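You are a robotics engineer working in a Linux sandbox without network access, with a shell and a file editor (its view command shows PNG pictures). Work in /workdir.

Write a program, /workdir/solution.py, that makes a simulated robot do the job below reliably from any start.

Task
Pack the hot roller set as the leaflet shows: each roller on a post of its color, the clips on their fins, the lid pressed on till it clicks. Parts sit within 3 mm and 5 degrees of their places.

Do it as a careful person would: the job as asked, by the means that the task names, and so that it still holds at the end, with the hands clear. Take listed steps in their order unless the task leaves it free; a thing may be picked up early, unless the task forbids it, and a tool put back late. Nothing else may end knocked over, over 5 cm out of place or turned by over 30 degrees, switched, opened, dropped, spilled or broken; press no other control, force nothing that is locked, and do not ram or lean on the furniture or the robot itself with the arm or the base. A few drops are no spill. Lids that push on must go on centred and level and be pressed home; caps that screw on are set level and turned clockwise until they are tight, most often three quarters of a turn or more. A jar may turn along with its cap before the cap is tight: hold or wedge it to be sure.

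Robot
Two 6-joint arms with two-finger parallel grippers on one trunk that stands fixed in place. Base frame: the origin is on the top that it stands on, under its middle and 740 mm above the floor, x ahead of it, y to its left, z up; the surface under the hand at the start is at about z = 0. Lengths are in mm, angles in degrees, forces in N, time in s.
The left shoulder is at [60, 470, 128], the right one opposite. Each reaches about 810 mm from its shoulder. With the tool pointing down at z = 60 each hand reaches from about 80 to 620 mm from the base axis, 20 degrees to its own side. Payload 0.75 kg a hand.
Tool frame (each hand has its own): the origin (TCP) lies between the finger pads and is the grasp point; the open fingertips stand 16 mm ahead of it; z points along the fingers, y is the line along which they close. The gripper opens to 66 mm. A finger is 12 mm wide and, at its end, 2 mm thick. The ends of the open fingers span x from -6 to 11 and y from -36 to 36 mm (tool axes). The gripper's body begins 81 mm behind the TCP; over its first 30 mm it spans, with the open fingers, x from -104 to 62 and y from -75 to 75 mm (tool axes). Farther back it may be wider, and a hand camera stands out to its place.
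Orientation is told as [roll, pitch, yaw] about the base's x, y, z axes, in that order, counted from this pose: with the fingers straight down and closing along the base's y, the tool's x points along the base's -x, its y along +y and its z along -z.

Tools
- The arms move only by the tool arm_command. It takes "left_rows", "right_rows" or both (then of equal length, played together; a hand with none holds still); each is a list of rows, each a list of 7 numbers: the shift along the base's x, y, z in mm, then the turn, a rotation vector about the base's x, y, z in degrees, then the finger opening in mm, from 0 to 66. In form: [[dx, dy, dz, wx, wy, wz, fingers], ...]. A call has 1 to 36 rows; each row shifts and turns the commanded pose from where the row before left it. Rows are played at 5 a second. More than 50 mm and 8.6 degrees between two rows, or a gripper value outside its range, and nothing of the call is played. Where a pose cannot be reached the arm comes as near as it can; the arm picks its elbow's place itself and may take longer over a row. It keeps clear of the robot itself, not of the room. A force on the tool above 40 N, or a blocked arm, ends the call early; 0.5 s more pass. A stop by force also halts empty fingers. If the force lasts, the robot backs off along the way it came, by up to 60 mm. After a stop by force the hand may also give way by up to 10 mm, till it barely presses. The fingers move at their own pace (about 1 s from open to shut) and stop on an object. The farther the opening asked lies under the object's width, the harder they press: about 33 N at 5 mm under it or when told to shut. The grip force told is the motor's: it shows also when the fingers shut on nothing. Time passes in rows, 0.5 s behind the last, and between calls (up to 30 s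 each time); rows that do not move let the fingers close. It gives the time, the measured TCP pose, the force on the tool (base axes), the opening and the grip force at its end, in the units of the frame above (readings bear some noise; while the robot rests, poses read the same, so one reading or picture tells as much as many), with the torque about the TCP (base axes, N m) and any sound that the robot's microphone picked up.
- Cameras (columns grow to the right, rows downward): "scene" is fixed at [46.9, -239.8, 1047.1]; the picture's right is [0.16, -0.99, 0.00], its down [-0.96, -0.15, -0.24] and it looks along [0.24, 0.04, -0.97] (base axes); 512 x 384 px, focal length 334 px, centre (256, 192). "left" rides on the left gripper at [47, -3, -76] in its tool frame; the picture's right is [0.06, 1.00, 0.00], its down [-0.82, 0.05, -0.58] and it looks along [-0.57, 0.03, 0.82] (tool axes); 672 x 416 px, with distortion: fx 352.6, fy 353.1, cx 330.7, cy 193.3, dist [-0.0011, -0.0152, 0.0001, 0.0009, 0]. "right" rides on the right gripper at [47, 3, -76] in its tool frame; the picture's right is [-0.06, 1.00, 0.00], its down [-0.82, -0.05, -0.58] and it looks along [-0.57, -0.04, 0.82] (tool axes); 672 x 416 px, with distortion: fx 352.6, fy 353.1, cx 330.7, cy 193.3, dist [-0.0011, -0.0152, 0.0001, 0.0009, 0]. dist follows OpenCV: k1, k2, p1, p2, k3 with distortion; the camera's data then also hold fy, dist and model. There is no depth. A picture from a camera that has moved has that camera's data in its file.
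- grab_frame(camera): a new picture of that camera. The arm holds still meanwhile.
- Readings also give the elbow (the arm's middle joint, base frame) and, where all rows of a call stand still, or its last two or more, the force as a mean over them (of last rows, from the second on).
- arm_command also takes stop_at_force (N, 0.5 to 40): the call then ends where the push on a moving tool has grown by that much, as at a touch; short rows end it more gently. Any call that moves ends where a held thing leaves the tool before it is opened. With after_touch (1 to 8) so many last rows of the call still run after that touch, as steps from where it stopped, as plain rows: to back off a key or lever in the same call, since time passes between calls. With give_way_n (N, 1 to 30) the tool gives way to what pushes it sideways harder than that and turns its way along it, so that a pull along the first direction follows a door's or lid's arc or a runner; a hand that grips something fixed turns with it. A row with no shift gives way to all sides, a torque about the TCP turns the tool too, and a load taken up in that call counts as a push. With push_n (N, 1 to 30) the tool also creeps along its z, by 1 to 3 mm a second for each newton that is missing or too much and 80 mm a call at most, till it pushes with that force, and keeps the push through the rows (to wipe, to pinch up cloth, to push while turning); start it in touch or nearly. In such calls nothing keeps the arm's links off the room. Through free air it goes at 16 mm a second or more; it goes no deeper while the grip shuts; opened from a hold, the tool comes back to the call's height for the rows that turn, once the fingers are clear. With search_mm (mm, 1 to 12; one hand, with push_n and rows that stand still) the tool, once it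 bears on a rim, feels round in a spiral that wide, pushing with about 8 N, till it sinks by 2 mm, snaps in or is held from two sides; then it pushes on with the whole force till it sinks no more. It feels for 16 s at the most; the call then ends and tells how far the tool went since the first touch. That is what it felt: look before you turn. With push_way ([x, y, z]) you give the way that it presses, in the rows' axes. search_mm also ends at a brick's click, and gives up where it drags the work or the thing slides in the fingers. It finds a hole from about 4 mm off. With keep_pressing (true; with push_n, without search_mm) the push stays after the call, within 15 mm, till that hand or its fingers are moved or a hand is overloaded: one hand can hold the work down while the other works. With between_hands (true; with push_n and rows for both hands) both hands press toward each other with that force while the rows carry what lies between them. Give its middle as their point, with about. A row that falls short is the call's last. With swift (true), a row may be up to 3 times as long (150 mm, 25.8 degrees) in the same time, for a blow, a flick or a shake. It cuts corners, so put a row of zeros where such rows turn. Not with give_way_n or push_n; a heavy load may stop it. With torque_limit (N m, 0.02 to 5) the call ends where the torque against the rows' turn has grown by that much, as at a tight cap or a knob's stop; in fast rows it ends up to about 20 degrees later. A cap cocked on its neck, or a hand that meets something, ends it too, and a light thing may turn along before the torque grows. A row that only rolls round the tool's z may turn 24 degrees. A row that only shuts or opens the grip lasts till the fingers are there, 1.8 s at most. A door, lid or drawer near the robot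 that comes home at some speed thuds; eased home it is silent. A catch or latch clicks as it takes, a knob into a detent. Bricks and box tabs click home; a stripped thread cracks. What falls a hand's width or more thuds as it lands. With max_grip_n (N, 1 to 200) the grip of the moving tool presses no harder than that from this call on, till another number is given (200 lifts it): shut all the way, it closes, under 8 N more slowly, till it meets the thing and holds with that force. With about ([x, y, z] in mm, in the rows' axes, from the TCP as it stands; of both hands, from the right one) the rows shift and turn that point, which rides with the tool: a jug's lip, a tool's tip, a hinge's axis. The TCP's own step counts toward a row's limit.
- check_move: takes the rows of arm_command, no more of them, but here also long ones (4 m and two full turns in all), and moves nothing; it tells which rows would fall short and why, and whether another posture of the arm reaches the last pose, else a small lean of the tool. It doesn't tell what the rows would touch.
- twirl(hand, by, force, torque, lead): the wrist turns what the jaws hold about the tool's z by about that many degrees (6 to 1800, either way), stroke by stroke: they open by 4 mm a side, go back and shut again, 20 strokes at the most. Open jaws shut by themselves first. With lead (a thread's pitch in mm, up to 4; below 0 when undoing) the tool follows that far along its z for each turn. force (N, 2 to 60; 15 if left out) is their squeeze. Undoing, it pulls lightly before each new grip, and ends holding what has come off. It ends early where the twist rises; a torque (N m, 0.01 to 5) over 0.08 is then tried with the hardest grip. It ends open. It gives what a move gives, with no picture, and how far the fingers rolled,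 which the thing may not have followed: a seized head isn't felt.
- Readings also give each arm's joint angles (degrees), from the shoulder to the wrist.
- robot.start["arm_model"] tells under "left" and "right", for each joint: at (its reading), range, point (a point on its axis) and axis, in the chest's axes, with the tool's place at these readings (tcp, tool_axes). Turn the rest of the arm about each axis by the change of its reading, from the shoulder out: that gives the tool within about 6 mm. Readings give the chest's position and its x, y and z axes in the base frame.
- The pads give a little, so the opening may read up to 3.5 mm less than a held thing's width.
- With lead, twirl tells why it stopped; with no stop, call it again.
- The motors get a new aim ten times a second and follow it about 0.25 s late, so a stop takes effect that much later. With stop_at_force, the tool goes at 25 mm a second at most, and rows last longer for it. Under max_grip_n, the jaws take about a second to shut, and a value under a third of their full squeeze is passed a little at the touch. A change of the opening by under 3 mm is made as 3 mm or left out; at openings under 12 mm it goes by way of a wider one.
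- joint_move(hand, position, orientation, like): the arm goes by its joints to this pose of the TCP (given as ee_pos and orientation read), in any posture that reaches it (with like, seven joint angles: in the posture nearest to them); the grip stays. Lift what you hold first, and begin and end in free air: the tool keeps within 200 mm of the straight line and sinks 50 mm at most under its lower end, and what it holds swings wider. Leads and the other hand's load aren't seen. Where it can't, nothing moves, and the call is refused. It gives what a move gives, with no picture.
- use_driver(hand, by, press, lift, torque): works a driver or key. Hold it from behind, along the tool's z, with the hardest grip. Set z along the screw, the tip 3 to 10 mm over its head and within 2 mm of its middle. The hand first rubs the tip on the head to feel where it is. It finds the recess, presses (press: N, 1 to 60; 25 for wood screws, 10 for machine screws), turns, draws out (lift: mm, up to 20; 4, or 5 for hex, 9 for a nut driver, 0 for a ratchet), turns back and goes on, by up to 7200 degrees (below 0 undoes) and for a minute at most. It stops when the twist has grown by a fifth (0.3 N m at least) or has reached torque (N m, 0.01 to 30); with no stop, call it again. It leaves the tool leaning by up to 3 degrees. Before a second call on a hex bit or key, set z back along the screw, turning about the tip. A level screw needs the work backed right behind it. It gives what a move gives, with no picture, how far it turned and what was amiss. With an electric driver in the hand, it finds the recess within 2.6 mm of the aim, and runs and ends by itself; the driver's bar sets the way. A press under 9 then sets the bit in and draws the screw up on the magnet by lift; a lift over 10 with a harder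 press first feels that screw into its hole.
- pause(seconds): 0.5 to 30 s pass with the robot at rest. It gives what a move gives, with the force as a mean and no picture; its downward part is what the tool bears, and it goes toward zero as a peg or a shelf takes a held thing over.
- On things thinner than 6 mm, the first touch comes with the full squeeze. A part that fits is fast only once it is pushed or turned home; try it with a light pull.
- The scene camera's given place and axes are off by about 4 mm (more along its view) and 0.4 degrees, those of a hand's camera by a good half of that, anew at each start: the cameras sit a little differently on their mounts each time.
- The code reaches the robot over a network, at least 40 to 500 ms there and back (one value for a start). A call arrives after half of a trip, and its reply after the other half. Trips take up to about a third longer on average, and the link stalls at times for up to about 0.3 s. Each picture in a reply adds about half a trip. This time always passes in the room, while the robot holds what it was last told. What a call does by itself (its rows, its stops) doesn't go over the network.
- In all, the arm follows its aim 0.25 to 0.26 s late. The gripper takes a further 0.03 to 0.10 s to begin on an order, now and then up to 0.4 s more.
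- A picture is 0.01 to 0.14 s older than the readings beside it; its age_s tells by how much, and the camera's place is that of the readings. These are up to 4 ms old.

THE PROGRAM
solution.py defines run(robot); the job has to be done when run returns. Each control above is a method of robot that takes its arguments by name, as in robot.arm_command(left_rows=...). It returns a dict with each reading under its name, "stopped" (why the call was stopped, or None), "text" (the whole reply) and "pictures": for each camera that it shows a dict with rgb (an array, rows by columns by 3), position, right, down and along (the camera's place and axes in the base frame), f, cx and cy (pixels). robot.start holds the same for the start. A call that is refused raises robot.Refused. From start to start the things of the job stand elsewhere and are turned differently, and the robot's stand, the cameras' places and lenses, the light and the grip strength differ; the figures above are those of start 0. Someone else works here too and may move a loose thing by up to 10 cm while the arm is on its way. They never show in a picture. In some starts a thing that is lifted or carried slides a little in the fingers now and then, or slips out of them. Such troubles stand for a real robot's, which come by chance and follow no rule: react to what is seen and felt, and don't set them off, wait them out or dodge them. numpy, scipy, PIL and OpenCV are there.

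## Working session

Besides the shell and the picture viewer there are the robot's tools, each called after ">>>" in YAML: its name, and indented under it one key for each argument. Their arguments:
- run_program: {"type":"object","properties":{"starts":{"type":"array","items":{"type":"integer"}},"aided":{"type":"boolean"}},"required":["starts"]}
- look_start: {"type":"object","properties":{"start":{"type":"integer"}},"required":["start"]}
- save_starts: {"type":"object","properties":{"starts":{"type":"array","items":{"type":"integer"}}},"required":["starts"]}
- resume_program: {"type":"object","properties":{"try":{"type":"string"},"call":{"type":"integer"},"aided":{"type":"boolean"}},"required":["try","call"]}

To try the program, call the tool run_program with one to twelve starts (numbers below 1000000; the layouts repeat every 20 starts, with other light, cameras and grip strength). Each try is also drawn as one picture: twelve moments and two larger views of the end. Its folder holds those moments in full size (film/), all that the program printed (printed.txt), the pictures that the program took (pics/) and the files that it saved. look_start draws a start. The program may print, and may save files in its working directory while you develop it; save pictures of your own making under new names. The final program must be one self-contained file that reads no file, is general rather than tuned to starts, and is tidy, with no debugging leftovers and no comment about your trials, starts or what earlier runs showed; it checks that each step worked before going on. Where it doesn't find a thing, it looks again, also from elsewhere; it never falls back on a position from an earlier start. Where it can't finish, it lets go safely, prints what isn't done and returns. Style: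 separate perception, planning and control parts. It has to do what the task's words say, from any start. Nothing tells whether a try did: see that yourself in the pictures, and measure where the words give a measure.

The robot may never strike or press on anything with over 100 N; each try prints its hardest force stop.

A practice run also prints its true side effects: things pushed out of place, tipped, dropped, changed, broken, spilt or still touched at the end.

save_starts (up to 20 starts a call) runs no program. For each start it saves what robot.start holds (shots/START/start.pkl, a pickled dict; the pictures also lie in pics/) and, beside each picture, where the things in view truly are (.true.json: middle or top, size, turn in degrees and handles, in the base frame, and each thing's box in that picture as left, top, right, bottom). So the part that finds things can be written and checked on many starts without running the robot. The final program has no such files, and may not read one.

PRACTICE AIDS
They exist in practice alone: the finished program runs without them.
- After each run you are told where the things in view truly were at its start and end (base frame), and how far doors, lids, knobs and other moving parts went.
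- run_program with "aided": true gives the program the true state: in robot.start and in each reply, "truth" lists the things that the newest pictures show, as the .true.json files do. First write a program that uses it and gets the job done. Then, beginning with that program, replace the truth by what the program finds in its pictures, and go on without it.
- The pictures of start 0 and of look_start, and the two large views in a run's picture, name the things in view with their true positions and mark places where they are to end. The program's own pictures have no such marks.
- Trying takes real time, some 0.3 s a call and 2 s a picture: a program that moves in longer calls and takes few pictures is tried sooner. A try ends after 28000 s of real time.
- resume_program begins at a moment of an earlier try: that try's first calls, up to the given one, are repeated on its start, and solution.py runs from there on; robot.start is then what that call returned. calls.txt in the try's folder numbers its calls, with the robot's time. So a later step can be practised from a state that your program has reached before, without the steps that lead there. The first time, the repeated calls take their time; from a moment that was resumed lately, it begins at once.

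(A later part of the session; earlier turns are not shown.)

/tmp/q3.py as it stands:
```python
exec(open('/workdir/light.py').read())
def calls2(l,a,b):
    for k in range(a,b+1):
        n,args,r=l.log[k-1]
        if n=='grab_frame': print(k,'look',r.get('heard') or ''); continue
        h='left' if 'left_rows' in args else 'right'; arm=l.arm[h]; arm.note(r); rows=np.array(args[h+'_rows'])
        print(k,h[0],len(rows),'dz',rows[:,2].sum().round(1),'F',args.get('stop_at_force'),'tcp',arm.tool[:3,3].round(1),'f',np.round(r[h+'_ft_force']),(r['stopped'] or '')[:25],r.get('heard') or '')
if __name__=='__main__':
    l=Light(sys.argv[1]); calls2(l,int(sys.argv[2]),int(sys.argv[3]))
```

>>> run_program:
  starts: [181,182,183,185,186,187,188,191,193,194,196,199]

```text
start 181: the program ran to its end; ended at 781 s after 392 calls; force stops 1, the hardest at 40 N; side effects: none; picture: runs/020_start181/film.png
truly, at the start (base frame, mm): large hot roller middle [460.0, -163.0, 41.0], turned -84.0 degrees; large hot roller middle [372.0, -293.0, 41.0], turned 81.0 degrees; large hot roller middle [315.0, -281.0, 41.0], turned -102.0 degrees; medium hot roller middle [425.0, -324.0, 42.0], turned -142.0 degrees; medium hot roller middle [287.0, -331.0, 42.0], turned 176.0 degrees; medium hot roller middle [492.0, -230.0, 41.0], turned -109.0 degrees; small hot roller middle [411.0, -374.0, 42.0], turned 156.0 degrees; small hot roller middle [218.0, -324.0, 42.0], turned 91.0 degrees; small hot roller middle [383.0, -183.0, 41.0], turned -58.0 degrees; roller clip middle [226.0, 83.0, 28.0], turned -7.0 degrees; roller clip middle [200.0, -184.0, 28.0], turned 113.0 degrees; roller clip middle [495.0, -300.0, 28.0], turned -155.0 degrees; roller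 case lid middle [375.0, 229.0, 59.0], turned 18.0 degrees; hot roller case middle [358.0, -30.0, 52.0], turned -90.0 degrees; roller board middle [358.0, -30.0, 5.0], turned -90.0 degrees; hot roller leaflet middle [643.0, -20.0, 133.0], turned -91.0 degrees
truly, at the end (base frame, mm): large hot roller middle [402.0, 40.0, 83.0], turned -54.0 degrees; large hot roller middle [402.0, -44.0, 83.0], turned 118.0 degrees; large hot roller middle [403.0, -2.0, 83.0], turned -82.0 degrees; medium hot roller middle [353.0, -44.0, 83.0], turned -80.0 degrees; medium hot roller middle [352.0, -3.0, 83.0], turned -166.0 degrees; medium hot roller middle [352.0, 39.0, 83.0], turned -77.0 degrees; small hot roller middle [309.0, -3.0, 83.0], turned -174.0 degrees; small hot roller middle [309.0, -45.0, 83.0], turned 89.0 degrees; small hot roller middle [309.0, 40.0, 83.0], turned -45.0 degrees; roller clip middle [312.0, -99.0, 70.0], turned -90.0 degrees; roller clip middle [360.0, -99.0, 70.0], turned 91.0 degrees; roller clip middle [407.0, -99.0, 70.0], turned -90.0 degrees; roller case lid middle [359.0, -30.0, 94.0], turned -90.0 degrees; blue guest towel middle [349.0, -552.0, 22.0], its own corners [[425.0, -649.0, 3.0], [329.0, -586.0, 3.0], [217.0, -589.0, 35.0], [402.0, -404.0, 13.0]], 30% lying open; lavender guest soap middle [417.0, 430.0, 19.0], turned -86.0 degrees; bamboo drain grid middle [450.0, 528.0, 19.0], turned -2.0 degrees
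#144 DROP purple roller [ 316. -190.  186.]
#145 purple roller 2: the purple roller slipped out of the hand
#381 lid caught -0.3
#392 The set is packed and shut.
#392 t 781.3 cpu 92

start 182: the program ran to its end; ended at 1415 s after 605 calls; force stops 0; side effects: none; picture: runs/020_start182/film.png
truly, at the start (base frame, mm): large hot roller middle [374.0, -213.0, 41.0], turned 2.0 degrees; large hot roller middle [422.0, -157.0, 41.0], turned -12.0 degrees; large hot roller middle [318.0, -259.0, 42.0], turned 155.0 degrees; medium hot roller middle [449.0, -272.0, 42.0], turned -166.0 degrees; medium hot roller middle [408.0, -100.0, 41.0], turned -20.0 degrees; medium hot roller middle [476.0, -159.0, 41.0], turned -42.0 degrees; small hot roller middle [374.0, -273.0, 42.0], turned 57.0 degrees; small hot roller middle [502.0, -240.0, 41.0], turned -18.0 degrees; small hot roller middle [313.0, -208.0, 41.0], turned 20.0 degrees; roller clip middle [295.0, -105.0, 28.0], turned -126.0 degrees; roller clip middle [135.0, -123.0, 19.0], turned 174.0 degrees; roller clip middle [253.0, -223.0, 28.0], turned -84.0 degrees; roller case lid middle [338.0, 348.0, 59.0], turned -94.0 degrees; hot roller case middle [358.0, 70.0, 52.0], turned -90.0 degrees; roller board middle [358.0, 70.0, 5.0], turned -90.0 degrees; blue guest towel middle [348.0, -452.0, 22.0], its own corners [[424.0, -550.0, 3.0], [329.0, -487.0, 3.0], [217.0, -489.0, 34.0], [401.0, -304.0, 13.0]], 30% lying open
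truly, at the end (base frame, mm): large hot roller middle [403.0, 57.0, 83.0], turned 49.0 degrees; large hot roller middle [402.0, 141.0, 83.0], turned 89.0 degrees; large hot roller middle [402.0, 99.0, 83.0], turned 170.0 degrees; medium hot roller middle [352.0, 141.0, 83.0], turned -64.0 degrees; medium hot roller middle [352.0, 99.0, 83.0], turned -8.0 degrees; medium hot roller middle [352.0, 56.0, 83.0], turned -100.0 degrees; small hot roller middle [308.0, 56.0, 83.0], turned 78.0 degrees; small hot roller middle [308.0, 98.0, 83.0], turned 15.0 degrees; small hot roller middle [308.0, 141.0, 83.0], turned 100.0 degrees; roller clip middle [408.0, 2.0, 70.0], turned -89.0 degrees; roller clip middle [358.0, 1.0, 70.0], turned 90.0 degrees; roller clip middle [311.0, 1.0, 70.0], turned -90.0 degrees; roller case lid middle [358.0, 71.0, 94.0], turned -89.0 degrees; blue guest towel middle [348.0, -451.0, 22.0], its own corners [[424.0, -550.0, 3.0], [329.0, -487.0, 3.0], [216.0, -489.0, 35.0], [401.0, -302.0, 12.0]], 31% lying open; lavender guest soap middle [417.0, 530.0, 19.0], turned -86.0 degrees; bamboo drain grid middle [450.0, 628.0, 19.0], turned -2.0 degrees
#71 DROP teal roller [323.  99. 183.]
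#72 teal roller 1: the teal roller slipped out of the hand
#335 DROP purple roller [270. -73. 182.]
#336 purple roller 3: the purple roller slipped out of the hand
#363 purple roller 3 caught 42.6
#371 purple roller 3 caught 43.6
#500 doubt [('clip 1', -1)]
#502 doubt [('clip 1', -2)]
#504 doubt [('clip 1', -3)]
#506 doubt [('clip 1', -4)]
#506 clip 1: the clip does not sit right
#605 The set is packed and shut.
#605 t 1414.4 cpu 305

start 183: the program ran to its end; ended at 919 s after 528 calls; force stops 0; side effects: none; picture: runs/020_start183/film.png
truly, at the start (base frame, mm): large hot roller middle [322.0, -327.0, 41.0], turned -137.0 degrees; large hot roller middle [396.0, -368.0, 42.0], turned 16.0 degrees; large hot roller middle [411.0, -309.0, 41.0], turned 58.0 degrees; medium hot roller middle [444.0, -237.0, 41.0], turned 0.0 degrees; medium hot roller middle [453.0, -364.0, 42.0], turned 117.0 degrees; medium hot roller middle [513.0, -321.0, 41.0], turned 126.0 degrees; small hot roller middle [497.0, -152.0, 41.0], turned 174.0 degrees; small hot roller middle [309.0, -234.0, 41.0], turned -20.0 degrees; small hot roller middle [331.0, -195.0, 41.0], turned -90.0 degrees; roller clip middle [208.0, -201.0, 28.0], turned 17.0 degrees; roller clip middle [254.0, -223.0, 28.0], turned -7.0 degrees; roller clip middle [384.0, -243.0, 28.0], turned -134.0 degrees; roller case lid middle [363.0, 268.0, 59.0], turned 23.0 degrees; hot roller case middle [358.0, -30.0, 52.0], turned -90.0 degrees; roller board middle [358.0, -30.0, 5.0], turned -90.0 degrees; hot roller leaflet middle [645.0, -31.0, 133.0], turned -89.0 degrees
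truly, at the end (base frame, mm): large hot roller middle [402.0, 40.0, 83.0], turned -107.0 degrees; large hot roller middle [401.0, -44.0, 83.0], turned -59.0 degrees; large hot roller middle [401.0, -2.0, 83.0], turned 90.0 degrees; medium hot roller middle [352.0, -2.0, 83.0], turned 24.0 degrees; medium hot roller middle [351.0, -44.0, 83.0], turned -92.0 degrees; medium hot roller middle [352.0, 40.0, 83.0], turned 171.0 degrees; small hot roller middle [308.0, 40.0, 83.0], turned -152.0 degrees; small hot roller middle [307.0, -2.0, 83.0], turned -25.0 degrees; small hot roller middle [307.0, -44.0, 83.0], turned -109.0 degrees; roller clip middle [406.0, -98.0, 70.0], turned -90.0 degrees; roller clip middle [357.0, -99.0, 70.0], turned -90.0 degrees; roller clip middle [309.0, -98.0, 70.0], turned -89.0 degrees; roller case lid middle [358.0, -30.0, 94.0], turned -90.0 degrees; blue guest towel middle [348.0, -550.0, 21.0], its own corners [[425.0, -650.0, 3.0], [329.0, -586.0, 3.0], [204.0, -583.0, 18.0], [400.0, -401.0, 12.0]], 32% lying open; lavender guest soap middle [417.0, 430.0, 19.0], turned -86.0 degrees; bamboo drain grid middle [450.0, 528.0, 19.0], turned -2.0 degrees
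#74 DROP teal roller [ 354. -232.  191.]
#75 teal roller 2: the teal roller slipped out of the hand
#129 teal roller 3: the teal roller is no longer where it was
#146 DROP teal roller [ 309. -132.  181.]
#147 teal roller 3: the teal roller slipped out of the hand
#257 DROP purple roller [ 302. -124.  183.]
#258 purple roller 2: the purple roller slipped out of the hand
#340 DROP pink roller [ 454. -138.  184.]
#341 pink roller 1: the pink roller slipped out of the hand
#402 DROP pink roller [313. -90. 179.]
#403 pink roller 3: the pink roller slipped out of the hand
#528 The set is packed and shut.
#528 t 919.0 cpu 207

start 185: the program ran to its end; ended at 969 s after 526 calls; force stops 0; side effects: none; picture: runs/020_start185/film.png
truly, at the start (base frame, mm): large hot roller middle [464.0, -113.0, 41.0], turned -42.0 degrees; large hot roller middle [373.0, -252.0, 42.0], turned -91.0 degrees; large hot roller middle [393.0, -164.0, 42.0], turned -94.0 degrees; medium hot roller middle [496.0, -252.0, 42.0], turned 64.0 degrees; medium hot roller middle [424.0, -243.0, 42.0], turned 179.0 degrees; medium hot roller middle [405.0, -331.0, 42.0], turned 86.0 degrees; small hot roller middle [361.0, -325.0, 42.0], turned 44.0 degrees; small hot roller middle [470.0, -198.0, 42.0], turned 168.0 degrees; small hot roller middle [314.0, -206.0, 42.0], turned 139.0 degrees; roller clip middle [112.0, -164.0, 19.0], turned 66.0 degrees; roller clip middle [231.0, -195.0, 29.0], turned 37.0 degrees; roller clip middle [290.0, -319.0, 29.0], turned -107.0 degrees; roller case lid middle [352.0, 303.0, 59.0], turned -128.0 degrees; hot roller case middle [358.0, 20.0, 53.0], turned -90.0 degrees; roller board middle [358.0, 20.0, 5.0], turned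 -90.0 degrees; hot roller leaflet middle [641.0, 9.0, 133.0], turned -89.0 degrees
truly, at the end (base frame, mm): large hot roller middle [402.0, 6.0, 83.0], turned -80.0 degrees; medium hot roller middle [352.0, 7.0, 83.0], turned -153.0 degrees; small hot roller middle [308.0, 6.0, 83.0], turned -48.0 degrees; roller clip middle [311.0, -48.0, 70.0], turned -90.0 degrees; roller clip middle [407.0, -48.0, 70.0], turned 90.0 degrees; roller clip middle [358.0, -48.0, 70.0], turned -90.0 degrees; roller case lid middle [358.0, 20.0, 94.0], turned 90.0 degrees; blue guest towel middle [349.0, -501.0, 22.0], its own corners [[425.0, -599.0, 3.0], [329.0, -536.0, 3.0], [217.0, -539.0, 35.0], [399.0, -351.0, 12.0]], 31% lying open; lavender guest soap middle [417.0, 480.0, 19.0], turned -86.0 degrees; bamboo drain grid middle [450.0, 578.0, 19.0], turned -2.0 degrees; lavender guest soap middle [483.0, 480.0, 19.0], turned -93.0 degrees; soap board middle [563.0, 530.0, 4.0], turned -90.0 degrees; china soap dish middle [575.0, 530.0, 18.0], turned -90.0 degrees; bamboo towel tray middle [628.0, -480.0, 14.0], turned -90.0 degrees
#241 DROP pink roller [ 283. -115.  180.]
#242 pink roller 1: the pink roller slipped out of the hand
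#283 DROP pink roller [294. -94. 181.]
#284 pink roller 2: the pink roller slipped out of the hand
#343 DROP pink roller [358. -91. 180.]
#344 pink roller 3: the pink roller slipped out of the hand
#448 DROP clip [262. -59. 172.]
#449 clip 3: the clip slipped out of the hand
#500 doubt [('teal roller 2', 0)]
#526 The set is packed and shut.
#526 t 969.2 cpu 179

start 186: the program ran to its end; ended at 948 s after 497 calls; force stops 0; side effects: none; picture: runs/020_start186/film.png
truly, at the start (base frame, mm): large hot roller middle [348.0, -173.0, 41.0], turned -169.0 degrees; large hot roller middle [396.0, -332.0, 42.0], turned -110.0 degrees; large hot roller middle [315.0, -284.0, 42.0], turned -48.0 degrees; medium hot roller middle [456.0, -146.0, 41.0], turned -104.0 degrees; medium hot roller middle [392.0, -230.0, 42.0], turned -57.0 degrees; medium hot roller middle [303.0, -366.0, 42.0], turned -70.0 degrees; small hot roller middle [257.0, -359.0, 42.0], turned 89.0 degrees; small hot roller middle [482.0, -307.0, 42.0], turned 23.0 degrees; small hot roller middle [310.0, -227.0, 42.0], turned -22.0 degrees; roller clip middle [231.0, -210.0, 29.0], turned -90.0 degrees; roller clip middle [168.0, -263.0, 19.0], turned -55.0 degrees; roller clip middle [219.0, -371.0, 29.0], turned -176.0 degrees; roller case lid middle [356.0, 253.0, 59.0], turned -5.0 degrees; hot roller case middle [358.0, -30.0, 53.0], turned -90.0 degrees; roller board middle [358.0, -30.0, 5.0], turned -90.0 degrees; blue guest towel middle [348.0, -552.0, 22.0], its own corners [[424.0, -650.0, 3.0], [329.0, -587.0, 3.0], [217.0, -589.0, 35.0], [402.0, -405.0, 13.0]], 30% lying open
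truly, at the end (base frame, mm): large hot roller middle [401.0, 41.0, 83.0], turned -136.0 degrees; large hot roller middle [402.0, -1.0, 83.0], turned -65.0 degrees; large hot roller middle [401.0, -43.0, 83.0], turned -19.0 degrees; medium hot roller middle [351.0, -1.0, 83.0], turned -106.0 degrees; medium hot roller middle [352.0, 41.0, 83.0], turned -23.0 degrees; medium hot roller middle [351.0, -43.0, 83.0], turned -177.0 degrees; small hot roller middle [307.0, -43.0, 83.0], turned -6.0 degrees; small hot roller middle [308.0, -1.0, 83.0], turned 43.0 degrees; small hot roller middle [308.0, 41.0, 83.0], turned -9.0 degrees; roller clip middle [403.0, -98.0, 70.0], turned -91.0 degrees; roller clip middle [357.0, -97.0, 70.0], turned -91.0 degrees; roller clip middle [308.0, -98.0, 70.0], turned 89.0 degrees; roller case lid middle [357.0, -29.0, 94.0], turned -91.0 degrees; blue guest towel middle [348.0, -551.0, 22.0], its own corners [[424.0, -650.0, 3.0], [329.0, -587.0, 3.0], [216.0, -589.0, 35.0], [399.0, -401.0, 12.0]], 31% lying open; lavender guest soap middle [417.0, 430.0, 19.0], turned -86.0 degrees; lavender guest soap middle [483.0, 430.0, 19.0], turned -93.0 degrees
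#63 teal roller 1 caught 31.4
#72 teal roller 1 caught 17.4
#73 teal roller 1: the teal roller does not go home
#224 DROP purple roller [320. -98. 182.]
#225 purple roller 3: the purple roller slipped out of the hand
#329 DROP pink roller [ 328. -145.  195.]
#330 pink roller 3: the pink roller slipped out of the hand
#469 doubt [('teal roller 2', 0)]
#497 The set is packed and shut.
#497 t 948.4 cpu 167

start 187: the program ran to its end; ended at 1902 s after 725 calls; force stops 0; side effects: none; picture: runs/020_start187/film.png
truly, at the start (base frame, mm): large hot roller middle [412.0, -198.0, 41.0], turned -42.0 degrees; large hot roller middle [366.0, -360.0, 42.0], turned 26.0 degrees; large hot roller middle [372.0, -292.0, 41.0], turned 43.0 degrees; medium hot roller middle [467.0, -282.0, 41.0], turned 106.0 degrees; medium hot roller middle [430.0, -355.0, 42.0], turned 138.0 degrees; medium hot roller middle [223.0, -369.0, 42.0], turned -175.0 degrees; small hot roller middle [488.0, -154.0, 41.0], turned 137.0 degrees; small hot roller middle [258.0, -326.0, 41.0], turned -47.0 degrees; small hot roller middle [314.0, -301.0, 41.0], turned 97.0 degrees; roller clip middle [256.0, -181.0, 28.0], turned -171.0 degrees; roller clip middle [215.0, -235.0, 28.0], turned -28.0 degrees; roller clip middle [347.0, -203.0, 28.0], turned -54.0 degrees; roller case lid middle [368.0, 234.0, 59.0], turned 50.0 degrees; blue guest towel middle [348.0, -552.0, 22.0], its own corners [[424.0, -650.0, 3.0], [329.0, -587.0, 3.0], [217.0, -589.0, 35.0], [401.0, -404.0, 13.0]], 30% lying open; hot roller case middle [358.0, -30.0, 52.0], turned -90.0 degrees; roller board middle [358.0, -30.0, 5.0], turned -90.0 degrees
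truly, at the end (base frame, mm): large hot roller middle [401.0, -44.0, 83.0], turned -47.0 degrees; large hot roller middle [401.0, 39.0, 83.0], turned 65.0 degrees; large hot roller middle [402.0, -2.0, 83.0], turned 68.0 degrees; medium hot roller middle [352.0, 40.0, 83.0], turned 133.0 degrees; medium hot roller middle [352.0, -2.0, 83.0], turned -175.0 degrees; medium hot roller middle [352.0, -44.0, 83.0], turned -12.0 degrees; small hot roller middle [308.0, 39.0, 83.0], turned 166.0 degrees; small hot roller middle [308.0, -3.0, 83.0], turned -38.0 degrees; small hot roller middle [308.0, -44.0, 83.0], turned 116.0 degrees; roller clip middle [404.0, -100.0, 70.0], turned -90.0 degrees; roller clip middle [356.0, -99.0, 70.0], turned -90.0 degrees; roller clip middle [309.0, -99.0, 70.0], turned -90.0 degrees; roller case lid middle [358.0, -31.0, 94.0], turned 90.0 degrees; blue guest towel middle [348.0, -551.0, 22.0], its own corners [[424.0, -650.0, 3.0], [329.0, -587.0, 3.0], [216.0, -589.0, 35.0], [400.0, -402.0, 12.0]], 31% lying open; bamboo drain grid middle [450.0, 528.0, 19.0], turned -2.0 degrees; soap board middle [563.0, 480.0, 4.0], turned -90.0 degrees
#51 teal roller 1: the teal roller slipped out of the hand
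#133 teal roller 3: the right arm was not able to get there
#299 DROP pink roller [ 325. -267.  180.]
#300 pink roller 3: the pink roller slipped out of the hand
#361 DROP clip [ 370. -102.  169.]
#362 clip 2: the clip slipped out of the hand
#374 clip 2: the clip cannot be taken as it lies
#465 clip 2: the clip slipped out of the hand
#725 The set is packed and shut.
#725 t 1902.2 cpu 924

start 188: the program ran to its end; ended at 1018 s after 534 calls; force stops 0; side effects: none; picture: runs/020_start188/film.png
truly, at the start (base frame, mm): large hot roller middle [493.0, 8.0, 41.0], turned -1.0 degrees; large hot roller middle [368.0, -213.0, 42.0], turned -98.0 degrees; large hot roller middle [367.0, -67.0, 41.0], turned -27.0 degrees; medium hot roller middle [463.0, -109.0, 41.0], turned -90.0 degrees; medium hot roller middle [363.0, -123.0, 41.0], turned 138.0 degrees; medium hot roller middle [308.0, -119.0, 41.0], turned -19.0 degrees; small hot roller middle [479.0, -167.0, 42.0], turned 109.0 degrees; small hot roller middle [487.0, -113.0, 42.0], turned -133.0 degrees; small hot roller middle [433.0, -206.0, 42.0], turned -29.0 degrees; roller clip middle [111.0, -36.0, 19.0], turned 114.0 degrees; roller clip middle [236.0, -36.0, 28.0], turned 45.0 degrees; roller clip middle [252.0, -211.0, 29.0], turned -74.0 degrees; roller case lid middle [323.0, 415.0, 59.0], turned -78.0 degrees; hot roller case middle [358.0, 120.0, 52.0], turned -90.0 degrees; roller board middle [358.0, 120.0, 5.0], turned -90.0 degrees; hot roller leaflet middle [638.0, 65.0, 133.0], turned -88.0 degrees
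truly, at the end (base frame, mm): large hot roller middle [402.0, 106.0, 83.0], turned -45.0 degrees; large hot roller middle [402.0, 148.0, 83.0], turned -89.0 degrees; large hot roller middle [402.0, 190.0, 83.0], turned -8.0 degrees; medium hot roller middle [352.0, 106.0, 83.0], turned -7.0 degrees; medium hot roller middle [352.0, 148.0, 83.0], turned 151.0 degrees; medium hot roller middle [353.0, 190.0, 83.0], turned 9.0 degrees; small hot roller middle [308.0, 190.0, 83.0], turned -172.0 degrees; small hot roller middle [309.0, 106.0, 83.0], turned -157.0 degrees; small hot roller middle [308.0, 148.0, 83.0], turned 68.0 degrees; roller clip middle [407.0, 52.0, 70.0], turned -90.0 degrees; roller clip middle [359.0, 52.0, 70.0], turned 90.0 degrees; roller clip middle [310.0, 51.0, 70.0], turned 90.0 degrees; roller case lid middle [358.0, 120.0, 94.0], turned -90.0 degrees; blue guest towel middle [348.0, -402.0, 22.0], its own corners [[424.0, -500.0, 3.0], [329.0, -437.0, 3.0], [216.0, -439.0, 34.0], [402.0, -254.0, 12.0]], 30% lying open; lavender guest soap middle [417.0, 580.0, 19.0], turned -86.0 degrees; lavender guest soap middle [483.0, 580.0, 19.0], turned -93.0 degrees
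#347 DROP pink roller [293. -16. 180.]
#348 pink roller 3: the pink roller slipped out of the hand
#387 DROP clip [305.  51. 169.]
#388 clip 1: the clip slipped out of the hand
#474 clip 3: the clip is no longer where it was
#534 The set is packed and shut.
#534 t 1018.0 cpu 164

start 191: the program ran to its end; ended at 939 s after 462 calls; force stops 0; side effects: none; picture: runs/020_start191/film.png
truly, at the start (base frame, mm): large hot roller middle [488.0, -107.0, 41.0], turned 97.0 degrees; large hot roller middle [413.0, -244.0, 42.0], turned 49.0 degrees; large hot roller middle [300.0, -157.0, 41.0], turned -53.0 degrees; medium hot roller middle [448.0, -186.0, 42.0], turned -61.0 degrees; medium hot roller middle [371.0, -67.0, 41.0], turned 173.0 degrees; medium hot roller middle [229.0, -269.0, 42.0], turned 163.0 degrees; small hot roller middle [321.0, -265.0, 42.0], turned 121.0 degrees; small hot roller middle [315.0, -72.0, 41.0], turned -169.0 degrees; small hot roller middle [466.0, -238.0, 42.0], turned -74.0 degrees; roller clip middle [199.0, -158.0, 28.0], turned -155.0 degrees; roller clip middle [238.0, -121.0, 28.0], turned -75.0 degrees; roller clip middle [253.0, -223.0, 29.0], turned -84.0 degrees; roller case lid middle [375.0, 358.0, 59.0], turned 99.0 degrees; hot roller case middle [358.0, 70.0, 52.0], turned -90.0 degrees; roller board middle [358.0, 70.0, 5.0], turned -90.0 degrees; hot roller leaflet middle [644.0, 102.0, 133.0], turned -89.0 degrees
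truly, at the end (base frame, mm): large hot roller middle [402.0, 57.0, 83.0], turned 120.0 degrees; large hot roller middle [402.0, 99.0, 83.0], turned 67.0 degrees; large hot roller middle [402.0, 141.0, 83.0], turned 4.0 degrees; medium hot roller middle [352.0, 57.0, 83.0], turned -45.0 degrees; medium hot roller middle [352.0, 141.0, 83.0], turned -160.0 degrees; medium hot roller middle [352.0, 99.0, 83.0], turned -175.0 degrees; small hot roller middle [308.0, 57.0, 83.0], turned 148.0 degrees; small hot roller middle [308.0, 140.0, 83.0], turned -152.0 degrees; small hot roller middle [308.0, 98.0, 83.0], turned -48.0 degrees; roller clip middle [312.0, 2.0, 70.0], turned 90.0 degrees; roller clip middle [408.0, 2.0, 70.0], turned -90.0 degrees; roller clip middle [359.0, 2.0, 70.0], turned 90.0 degrees; roller case lid middle [358.0, 71.0, 94.0], turned 91.0 degrees; blue guest towel middle [349.0, -452.0, 22.0], its own corners [[425.0, -549.0, 3.0], [329.0, -486.0, 3.0], [217.0, -489.0, 34.0], [402.0, -304.0, 13.0]], 30% lying open; lavender guest soap middle [417.0, 530.0, 19.0], turned -86.0 degrees; lavender guest soap middle [483.0, 530.0, 19.0], turned -93.0 degrees
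#234 DROP purple roller [ 348. -106.  187.]
#235 purple roller 3: the purple roller slipped out of the hand
#373 DROP clip [353.   2. 168.]
#374 clip 2: the clip slipped out of the hand
#435 doubt [('teal roller 2', 0)]
#462 The set is packed and shut.
#462 t 938.5 cpu 182

start 193: the program ran to its end; ended at 1048 s after 520 calls; force stops 0; side effects: none; picture: runs/020_start193/film.png
truly, at the start (base frame, mm): large hot roller middle [461.0, -122.0, 41.0], turned 87.0 degrees; large hot roller middle [428.0, -326.0, 42.0], turned -76.0 degrees; large hot roller middle [335.0, -197.0, 41.0], turned 177.0 degrees; medium hot roller middle [481.0, -196.0, 41.0], turned 49.0 degrees; medium hot roller middle [362.0, -323.0, 42.0], turned -72.0 degrees; medium hot roller middle [497.0, -259.0, 42.0], turned -12.0 degrees; small hot roller middle [305.0, -273.0, 42.0], turned 101.0 degrees; small hot roller middle [310.0, -316.0, 42.0], turned -134.0 degrees; small hot roller middle [399.0, -131.0, 41.0], turned -34.0 degrees; roller clip middle [160.0, -156.0, 19.0], turned 153.0 degrees; roller clip middle [242.0, -219.0, 28.0], turned 23.0 degrees; roller clip middle [399.0, -201.0, 28.0], turned 84.0 degrees; roller case lid middle [402.0, 309.0, 59.0], turned 99.0 degrees; hot roller case middle [358.0, 20.0, 52.0], turned -90.0 degrees; roller board middle [358.0, 20.0, 5.0], turned -90.0 degrees; blue guest towel middle [348.0, -502.0, 22.0], its own corners [[424.0, -600.0, 3.0], [329.0, -537.0, 3.0], [217.0, -539.0, 34.0], [401.0, -354.0, 13.0]], 30% lying open
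truly, at the end (base frame, mm): large hot roller middle [403.0, 7.0, 83.0], turned 70.0 degrees; large hot roller middle [403.0, 49.0, 83.0], turned -12.0 degrees; large hot roller middle [402.0, 91.0, 83.0], turned -109.0 degrees; medium hot roller middle [352.0, 49.0, 83.0], turned 83.0 degrees; medium hot roller middle [352.0, 7.0, 83.0], turned -23.0 degrees; medium hot roller middle [352.0, 91.0, 83.0], turned 52.0 degrees; small hot roller middle [308.0, 6.0, 83.0], turned 139.0 degrees; small hot roller middle [309.0, 49.0, 83.0], turned -89.0 degrees; small hot roller middle [308.0, 90.0, 83.0], turned -14.0 degrees; roller clip middle [310.0, -48.0, 70.0], turned 90.0 degrees; roller clip middle [408.0, -48.0, 70.0], turned -90.0 degrees; roller clip middle [359.0, -48.0, 70.0], turned 90.0 degrees; roller case lid middle [358.0, 21.0, 94.0], turned 91.0 degrees; blue guest towel middle [348.0, -501.0, 22.0], its own corners [[424.0, -600.0, 3.0], [329.0, -537.0, 3.0], [216.0, -539.0, 35.0], [400.0, -351.0, 12.0]], 31% lying open; lavender guest soap middle [417.0, 480.0, 19.0], turned -86.0 degrees; bamboo drain grid middle [450.0, 578.0, 19.0], turned -2.0 degrees
#96 DROP teal roller [ 311. -115.  181.]
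#97 teal roller 2: the teal roller slipped out of the hand
#176 DROP teal roller [289. -94. 180.]
#177 teal roller 3: the teal roller slipped out of the hand
#192 teal roller 3: the teal roller is no longer where it was
#222 teal roller 3 caught 23.9
#231 teal roller 3 caught 45.5
#239 teal roller 3 caught 44.4
#417 clip 1: the clip is no longer where it was
#490 doubt [('teal roller 2', 0)]
#492 doubt [('teal roller 2', 0)]
#494 doubt [('teal roller 2', 0)]
#520 The set is packed and shut.
#520 t 1047.7 cpu 273

start 194: the program ran to its end; ended at 1162 s after 608 calls; force stops 0; side effects: none; picture: runs/020_start194/film.png
truly, at the start (base frame, mm): large hot roller middle [463.0, -95.0, 41.0], turned -90.0 degrees; large hot roller middle [425.0, -214.0, 42.0], turned -9.0 degrees; large hot roller middle [490.0, -224.0, 42.0], turned -100.0 degrees; medium hot roller middle [470.0, -150.0, 41.0], turned -117.0 degrees; medium hot roller middle [458.0, -276.0, 42.0], turned 129.0 degrees; medium hot roller middle [246.0, -279.0, 42.0], turned 102.0 degrees; small hot roller middle [238.0, -234.0, 42.0], turned -60.0 degrees; small hot roller middle [397.0, -159.0, 41.0], turned -90.0 degrees; small hot roller middle [331.0, -95.0, 41.0], turned -90.0 degrees; roller clip middle [253.0, -95.0, 28.0], turned -78.0 degrees; roller clip middle [158.0, -139.0, 19.0], turned 25.0 degrees; roller clip middle [385.0, -100.0, 28.0], turned 0.0 degrees; roller case lid middle [370.0, 353.0, 59.0], turned 111.0 degrees; hot roller case middle [358.0, 70.0, 52.0], turned -90.0 degrees; roller board middle [358.0, 70.0, 5.0], turned -90.0 degrees; hot roller leaflet middle [643.0, 40.0, 133.0], turned -89.0 degrees
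truly, at the end (base frame, mm): large hot roller middle [402.0, 99.0, 83.0], turned -56.0 degrees; large hot roller middle [402.0, 56.0, 83.0], turned 89.0 degrees; large hot roller middle [402.0, 141.0, 83.0], turned -43.0 degrees; medium hot roller middle [352.0, 56.0, 83.0], turned -85.0 degrees; medium hot roller middle [352.0, 141.0, 83.0], turned -133.0 degrees; medium hot roller middle [352.0, 99.0, 83.0], turned 115.0 degrees; small hot roller middle [308.0, 56.0, 83.0], turned -48.0 degrees; small hot roller middle [308.0, 98.0, 83.0], turned -66.0 degrees; small hot roller middle [308.0, 141.0, 83.0], turned -92.0 degrees; roller clip middle [310.0, 2.0, 70.0], turned -91.0 degrees; roller clip middle [359.0, 1.0, 70.0], turned 90.0 degrees; roller clip middle [407.0, 2.0, 70.0], turned -90.0 degrees; roller case lid middle [358.0, 71.0, 94.0], turned -90.0 degrees; blue guest towel middle [348.0, -452.0, 22.0], its own corners [[424.0, -550.0, 3.0], [329.0, -487.0, 3.0], [216.0, -489.0, 34.0], [401.0, -304.0, 13.0]], 31% lying open; lavender guest soap middle [417.0, 530.0, 19.0], turned -86.0 degrees; lavender guest soap middle [483.0, 530.0, 19.0], turned -93.0 degrees
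#71 DROP teal roller [275.  61. 186.]
#72 teal roller 1: the teal roller slipped out of the hand
#158 DROP teal roller [297.  78. 190.]
#159 teal roller 2: the teal roller slipped out of the hand
#481 DROP clip [237.   0. 167.]
#482 clip 3: the clip slipped out of the hand
#554 doubt [('clip 3', 0)]
#556 doubt [('clip 3', 0)]
#558 doubt [('clip 3', 0)]
#560 doubt [('clip 3', 0)]
#574 lid: the lid slipped out of the hand
#608 The set is packed and shut.
#608 t 1161.6 cpu 289

start 196: the program ran to its end; ended at 866 s after 491 calls; force stops 0; side effects: none; picture: runs/020_start196/film.png
truly, at the start (base frame, mm): large hot roller middle [421.0, -128.0, 41.0], turned 5.0 degrees; large hot roller middle [390.0, -302.0, 42.0], turned -53.0 degrees; large hot roller middle [353.0, -143.0, 42.0], turned 91.0 degrees; medium hot roller middle [452.0, -280.0, 42.0], turned 6.0 degrees; medium hot roller middle [387.0, -193.0, 42.0], turned 3.0 degrees; medium hot roller middle [511.0, -289.0, 42.0], turned 79.0 degrees; small hot roller middle [496.0, -210.0, 42.0], turned 23.0 degrees; small hot roller middle [305.0, -319.0, 42.0], turned -89.0 degrees; roller clip middle [203.0, -149.0, 29.0], turned 21.0 degrees; roller clip middle [134.0, -149.0, 19.0], turned 105.0 degrees; roller clip middle [300.0, -124.0, 28.0], turned -6.0 degrees; roller case lid middle [387.0, 313.0, 59.0], turned -13.0 degrees; hot roller case middle [358.0, 20.0, 53.0], turned -90.0 degrees; roller board middle [358.0, 20.0, 5.0], turned -90.0 degrees; hot roller leaflet middle [636.0, 15.0, 133.0], turned -89.0 degrees; blue guest towel middle [348.0, -502.0, 22.0], its own corners [[424.0, -600.0, 3.0], [329.0, -537.0, 3.0], [217.0, -539.0, 35.0], [402.0, -355.0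, 13.0]], 30% lying open
truly, at the end (base frame, mm): large hot roller middle [402.0, 48.0, 83.0], turned 17.0 degrees; large hot roller middle [402.0, 6.0, 83.0], turned -25.0 degrees; large hot roller middle [402.0, 91.0, 83.0], turned 144.0 degrees; medium hot roller middle [352.0, 48.0, 83.0], turned 42.0 degrees; medium hot roller middle [352.0, 91.0, 83.0], turned 45.0 degrees; medium hot roller middle [352.0, 6.0, 83.0], turned 109.0 degrees; small hot roller middle [308.0, 48.0, 83.0], turned 65.0 degrees; small hot roller middle [308.0, 6.0, 83.0], turned -42.0 degrees; small hot roller middle [308.0, 90.0, 83.0], turned -45.0 degrees; roller clip middle [359.0, -48.0, 70.0], turned -90.0 degrees; roller clip middle [406.0, -48.0, 70.0], turned 90.0 degrees; roller clip middle [310.0, -48.0, 70.0], turned -89.0 degrees; roller case lid middle [358.0, 20.0, 94.0], turned -90.0 degrees; blue guest towel middle [348.0, -501.0, 22.0], its own corners [[424.0, -600.0, 3.0], [329.0, -537.0, 3.0], [216.0, -539.0, 35.0], [399.0, -351.0, 12.0]], 31% lying open; lavender guest soap middle [417.0, 480.0, 19.0], turned -86.0 degrees; bamboo drain grid middle [450.0, 578.0, 19.0], turned -2.0 degrees
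#161 DROP purple roller [318.  60. 182.]
#162 purple roller 1: the purple roller slipped out of the hand
#299 DROP pink roller [ 330. -106.  181.]
#300 pink roller 2: the pink roller slipped out of the hand
#358 clip 1: the clip is no longer where it was
#393 DROP clip [326. -97. 171.]
#394 clip 2: the clip slipped out of the hand
#491 The set is packed and shut.
#491 t 866.2 cpu 202

start 199: the program ran to its end; ended at 1254 s after 573 calls; force stops 0; side effects: none; picture: runs/020_start199/film.png
truly, at the start (base frame, mm): large hot roller middle [479.0, -107.0, 41.0], turned -61.0 degrees; large hot roller middle [443.0, -179.0, 41.0], turned 5.0 degrees; large hot roller middle [379.0, -218.0, 41.0], turned 172.0 degrees; medium hot roller middle [240.0, -323.0, 41.0], turned 23.0 degrees; medium hot roller middle [378.0, -324.0, 41.0], turned -102.0 degrees; medium hot roller middle [317.0, -156.0, 41.0], turned 134.0 degrees; small hot roller middle [325.0, -280.0, 41.0], turned -26.0 degrees; small hot roller middle [400.0, -172.0, 41.0], turned -5.0 degrees; small hot roller middle [494.0, -184.0, 41.0], turned -69.0 degrees; roller clip middle [249.0, -198.0, 28.0], turned 61.0 degrees; roller clip middle [146.0, -187.0, 19.0], turned -168.0 degrees; roller clip middle [253.0, -273.0, 28.0], turned -84.0 degrees; roller case lid middle [400.0, 256.0, 59.0], turned 92.0 degrees; hot roller case middle [358.0, 20.0, 52.0], turned -90.0 degrees; roller board middle [358.0, 20.0, 5.0], turned -90.0 degrees; hot roller leaflet middle [634.0, -2.0, 133.0], turned -90.0 degrees
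truly, at the end (base frame, mm): large hot roller middle [403.0, 7.0, 83.0], turned 76.0 degrees; large hot roller middle [402.0, 91.0, 83.0], turned 93.0 degrees; large hot roller middle [402.0, 49.0, 83.0], turned 173.0 degrees; medium hot roller middle [352.0, 91.0, 83.0], turned 30.0 degrees; medium hot roller middle [353.0, 7.0, 83.0], turned -69.0 degrees; medium hot roller middle [352.0, 48.0, 83.0], turned 133.0 degrees; small hot roller middle [308.0, 7.0, 83.0], turned 10.0 degrees; small hot roller middle [308.0, 90.0, 83.0], turned 20.0 degrees; small hot roller middle [308.0, 48.0, 83.0], turned -52.0 degrees; roller clip middle [408.0, -48.0, 70.0], turned 89.0 degrees; roller clip middle [310.0, -48.0, 70.0], turned -90.0 degrees; roller clip middle [360.0, -48.0, 70.0], turned -90.0 degrees; roller case lid middle [358.0, 20.0, 94.0], turned 90.0 degrees; blue guest towel middle [349.0, -502.0, 22.0], its own corners [[425.0, -599.0, 3.0], [329.0, -536.0, 3.0], [216.0, -539.0, 34.0], [402.0, -354.0, 13.0]], 31% lying open; bamboo towel tray middle [628.0, -480.0, 14.0], turned -90.0 degrees
#73 DROP teal roller [241.   7. 191.]
#74 teal roller 1: the teal roller slipped out of the hand
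#135 DROP teal roller [ 289. -118.  184.]
#136 teal roller 2: the teal roller slipped out of the hand
#223 teal roller 3 caught 29.8
#266 DROP purple roller [311.  67. 185.]
#267 purple roller 1: the purple roller slipped out of the hand
#363 DROP pink roller [ 354. -127.  189.]
#364 pink roller 1: the pink roller slipped out of the hand
#450 DROP clip [242. -97. 178.]
#451 clip 1: the clip slipped out of the hand
#547 doubt [('teal roller 2', 0)]
#573 The set is packed and shut.
#573 t 1254.1 cpu 285
```

```bash
cd /workdir; grep -h "stopped\|force" runs/020_start181/calls.txt | head -3 | cut -c1-200; python3 /tmp/q3.py 020_start181 374 390; awk -F'[-# ]' '{n=($1==""?$2:$1)} (n>=105 && n<=150) || (n>=358 && n<=690)' runs/020_start187/trace.txt | grep -v "update(\|inspect(" | cut -c1-150
```

```text
374 l 13 dz -73.3 F 9 tcp [362.2 -28.5 176.9] f [ 1. -2. -2.]  
375 look 
376 l 4 dz -3.0 F 9 tcp [363.5 -27.6 171.4] f [ 2. -2. -2.]  
377 l 4 dz -15.2 F 9 tcp [364.3 -26.2 165.6] f [ 1. -1. -2.]  
378 l 4 dz -6.8 F 9 tcp [365.2 -27.1 160.1] f [ 0. -1. -2.]  
379 l 18 dz -62.3 F 24 tcp [370.3 -26.8 149.3] f [-2.  2.  4.] stopped in row 13 (left h 
380 l 17 dz -73.1 F 28 tcp [370.9 -28.9 146.2] f [-2.  4.  5.] stopped in row 14 (left h 
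381 l 18 dz -76.7 F 32 tcp [371.2 -29.3 146. ] f [-1.  4.  5.] stopped in row 13 (left h 
382 l 3 dz 38.0 F None tcp [368.5 -28.9 155.4] f [-2.  1. -5.]  
383 l 6 dz 72.5 F None tcp [365.2 -27.2 241.9] f [ 3. -4. -1.]  
384 l 15 dz -87.2 F 9 tcp [365.2 -26.9 173.4] f [ 0. -1. -1.]  
385 look 
386 l 4 dz 15.0 F 9 tcp [365.2 -28.3 162.3] f [ 3. -4. -3.]  
387 l 3 dz -28.7 F 9 tcp [364.5 -29.1 158.5] f [ 0.  1. -2.]  
388 l 19 dz -64.8 F 24 tcp [365.1 -28.3 142. ] f [ 0. -2. -5.] stopped in row 12 (left h snap
389 l 2 dz 0.0 F None tcp [365.1 -28.  144.3] f [-2.  2. -1.]  
390 l 4 dz 43.5 F None tcp [363.4 -30.5 167.9] f [ 0. -0. -2.]  
107-113 pick(<r21 teal[414,-246,24]t89 lean 2>1 w35 to teal[427,-202,27]t90>) 
113-122 set_down(right [455,-186,27]) 
122-122 choose(teal roller 3) <r15 teal[427,-202,27]t90 lean 30>60 w35 to teal[367,-362,42]t0>
126-132 pick(<r18 teal[426,-202,25]t89 lean 35>54 w35 to teal[162,-100,32]t0>) 
132-133 set_down(right [162,-100,0]) !the right arm was not able to get there
#133 teal roller 3: the right arm was not able to get there
134-143 set_down(right [162,-75,0]) 
143-143 choose(teal roller 3) <r1 teal[162,-75,32]t0 lean 20>20 w35 SLOT>
147-154 pick(<r2 teal[167,-74,32]t1 lean 25>24 w35 SLOT>) 
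#361 DROP clip [ 370. -102.  169.]
360-362 insert(right clip 2 [406,-102,52]) !the clip slipped out of the hand
#362 clip 2: the clip slipped out of the hand
364-372 find_fallen(right clip[370,-102,169]t0) 
372-372 choose(clip 2) <r60 clip[395,-84,80]t90L lean 46>30 w38 to clip[367,-282,21]t90>
#374 clip 2: the clip cannot be taken as it lies
374-374 choose(clip 2) <r30 clip[324,-176,21]t89 lean 3>1 w38 to clip[367,-242,21]t90>
378-385 pick(<r30 clip[321,-177,22]t92 lean 3>2 w38 to clip[367,-242,21]t90>) 
385-394 set_down(right [384,-233,21]) 
394-394 choose(clip 2) <r29 clip[367,-242,21]t90 lean 0>0 w38 to clip[367,-282,21]t90>
398-404 pick(<r29 clip[366,-242,22]t89 lean 0>1 w38 to clip[367,-282,21]t90>) 
404-413 set_down(right [384,-273,21]) 
413-413 choose(clip 2) <r29 clip[367,-282,21]t90 lean 0>0 w38 to clip[367,-322,21]t90>
417-423 pick(<r29 clip[367,-282,21]t88 lean 0>2 w38 to clip[427,-282,21]t90>) 
423-432 set_down(right [444,-273,21]) 
432-432 choose(clip 2) <r29 clip[427,-282,21]t90 lean 0>0 w38 to clip[367,-282,21]t90>
436-442 pick(<r29 clip[425,-283,21]t87 lean 0>3 w38 to clip[367,-282,21]t90>) 
442-451 set_down(right [384,-273,21]) 
451-451 choose(clip 2) <r29 clip[367,-282,21]t90 lean 0>0 w38 to clip[367,-322,21]t90>
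455-461 pick(<r29 clip[368,-281,21]t87 lean 0>3 w38 to clip[427,-282,21]t90>) 
461-465 set_down(right [444,-273,21]) !the clip slipped out of the hand
#465 clip 2: the clip slipped out of the hand
467-469 find_fallen(right clip[427,-282,50]t90) 
469-469 choose(clip 2) <r29 clip[476,-253,29]t14 lean 15>29 w38 to clip[427,-242,28]t0>
473-479 pick(<r31 clip[480,-252,20]t89 lean 15>14 w38 to clip[427,-322,21]t90>) 
479-488 set_down(right [409,-322,21]) 
488-488 choose(clip 2) <r29 clip[427,-322,21]t90 lean 0>0 w38 to clip[367,-322,21]t90>
492-498 pick(<r29 clip[427,-322,21]t92 lean 2>2 w38 to clip[367,-282,21]t90>) 
498-507 set_down(right [351,-291,21]) 
507-507 choose(clip 2) <r29 clip[367,-282,21]t90 lean 0>0 w38 to clip[367,-322,21]t90>
511-517 pick(<r29 clip[367,-283,21]t97 lean 1>8 w38 to clip[367,-242,21]t90>) 
517-526 set_down(right [351,-251,21]) 
526-526 choose(clip 2) <r29 clip[367,-242,21]t90 lean 0>0 w38 to clip[367,-282,21]t90>
530-536 pick(<r29 clip[366,-243,21]t94 lean 1>4 w38 to clip[307,-282,21]t90>) 
536-545 set_down(right [291,-291,21]) 
545-545 choose(clip 2) <r29 clip[307,-282,21]t90 lean 0>0 w38 to clip[307,-322,21]t90>
549-555 pick(<r29 clip[308,-282,21]t93 lean 0>3 w38 to clip[307,-322,21]t90>) 
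555-564 set_down(right [291,-331,21]) 
564-564 choose(clip 3) <r17 clip[307,-322,21]t90 lean 40>50 w38 to clip[367,-322,28]t0>
568-575 pick(<r17 clip[308,-321,21]t89 lean 40>49 w38 to clip[367,-322,28]t0>) 
575-584 set_down(right [367,-322,9]) 
584-584 choose(clip 3) <r2 clip[367,-322,28]t0 lean 0>0 w22 SLOT>
588-594 pick(<r2 clip[368,-325,29]t1 lean 1>0 w22 SLOT>) 
597-603 seat(right clip 3 [308,-103,52]) 
605-607 check([clip 3] right) 
594-607 insert(right clip 3 [309,-103,52]) 
607-613 choose(clip 2) <r45 clip[394,-84,79]t90L lean 39>15 w38 to clip[367,-242,21]t90>
617-623 pick(<r38 clip[393,-87,79]t88L lean 41>13 w38 to clip[367,-242,21]t90>) 
623-632 set_down(right [384,-233,21]) 
632-632 choose(clip 2) <r25 clip[367,-242,21]t90 lean 5>5 w38 to clip[367,-242,21]t90>
636-642 pick(<r25 clip[367,-243,22]t88 lean 5>4 w38 to clip[367,-242,21]t90>) 
642-651 set_down(right [358,-226,21]) 
651-651 choose(clip 2) <r17 clip[367,-242,21]t90 lean 55>35 w38 to clip[307,-282,28]t0>
655-661 pick(<r18 clip[367,-242,20]t92 lean 50>42 w38 to clip[307,-282,28]t0>) 
661-670 set_down(right [307,-282,9]) 
670-670 choose(clip 2) <r3 clip[307,-282,28]t0 lean 10>10 w22 SLOT>
674-680 pick(<r3 clip[308,-280,28]t1 lean 10>11 w22 SLOT>) 
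683-690 seat(right clip 2 [404,-103,52]) 
680-694 insert(right clip 2 [405,-100,52]) 
```

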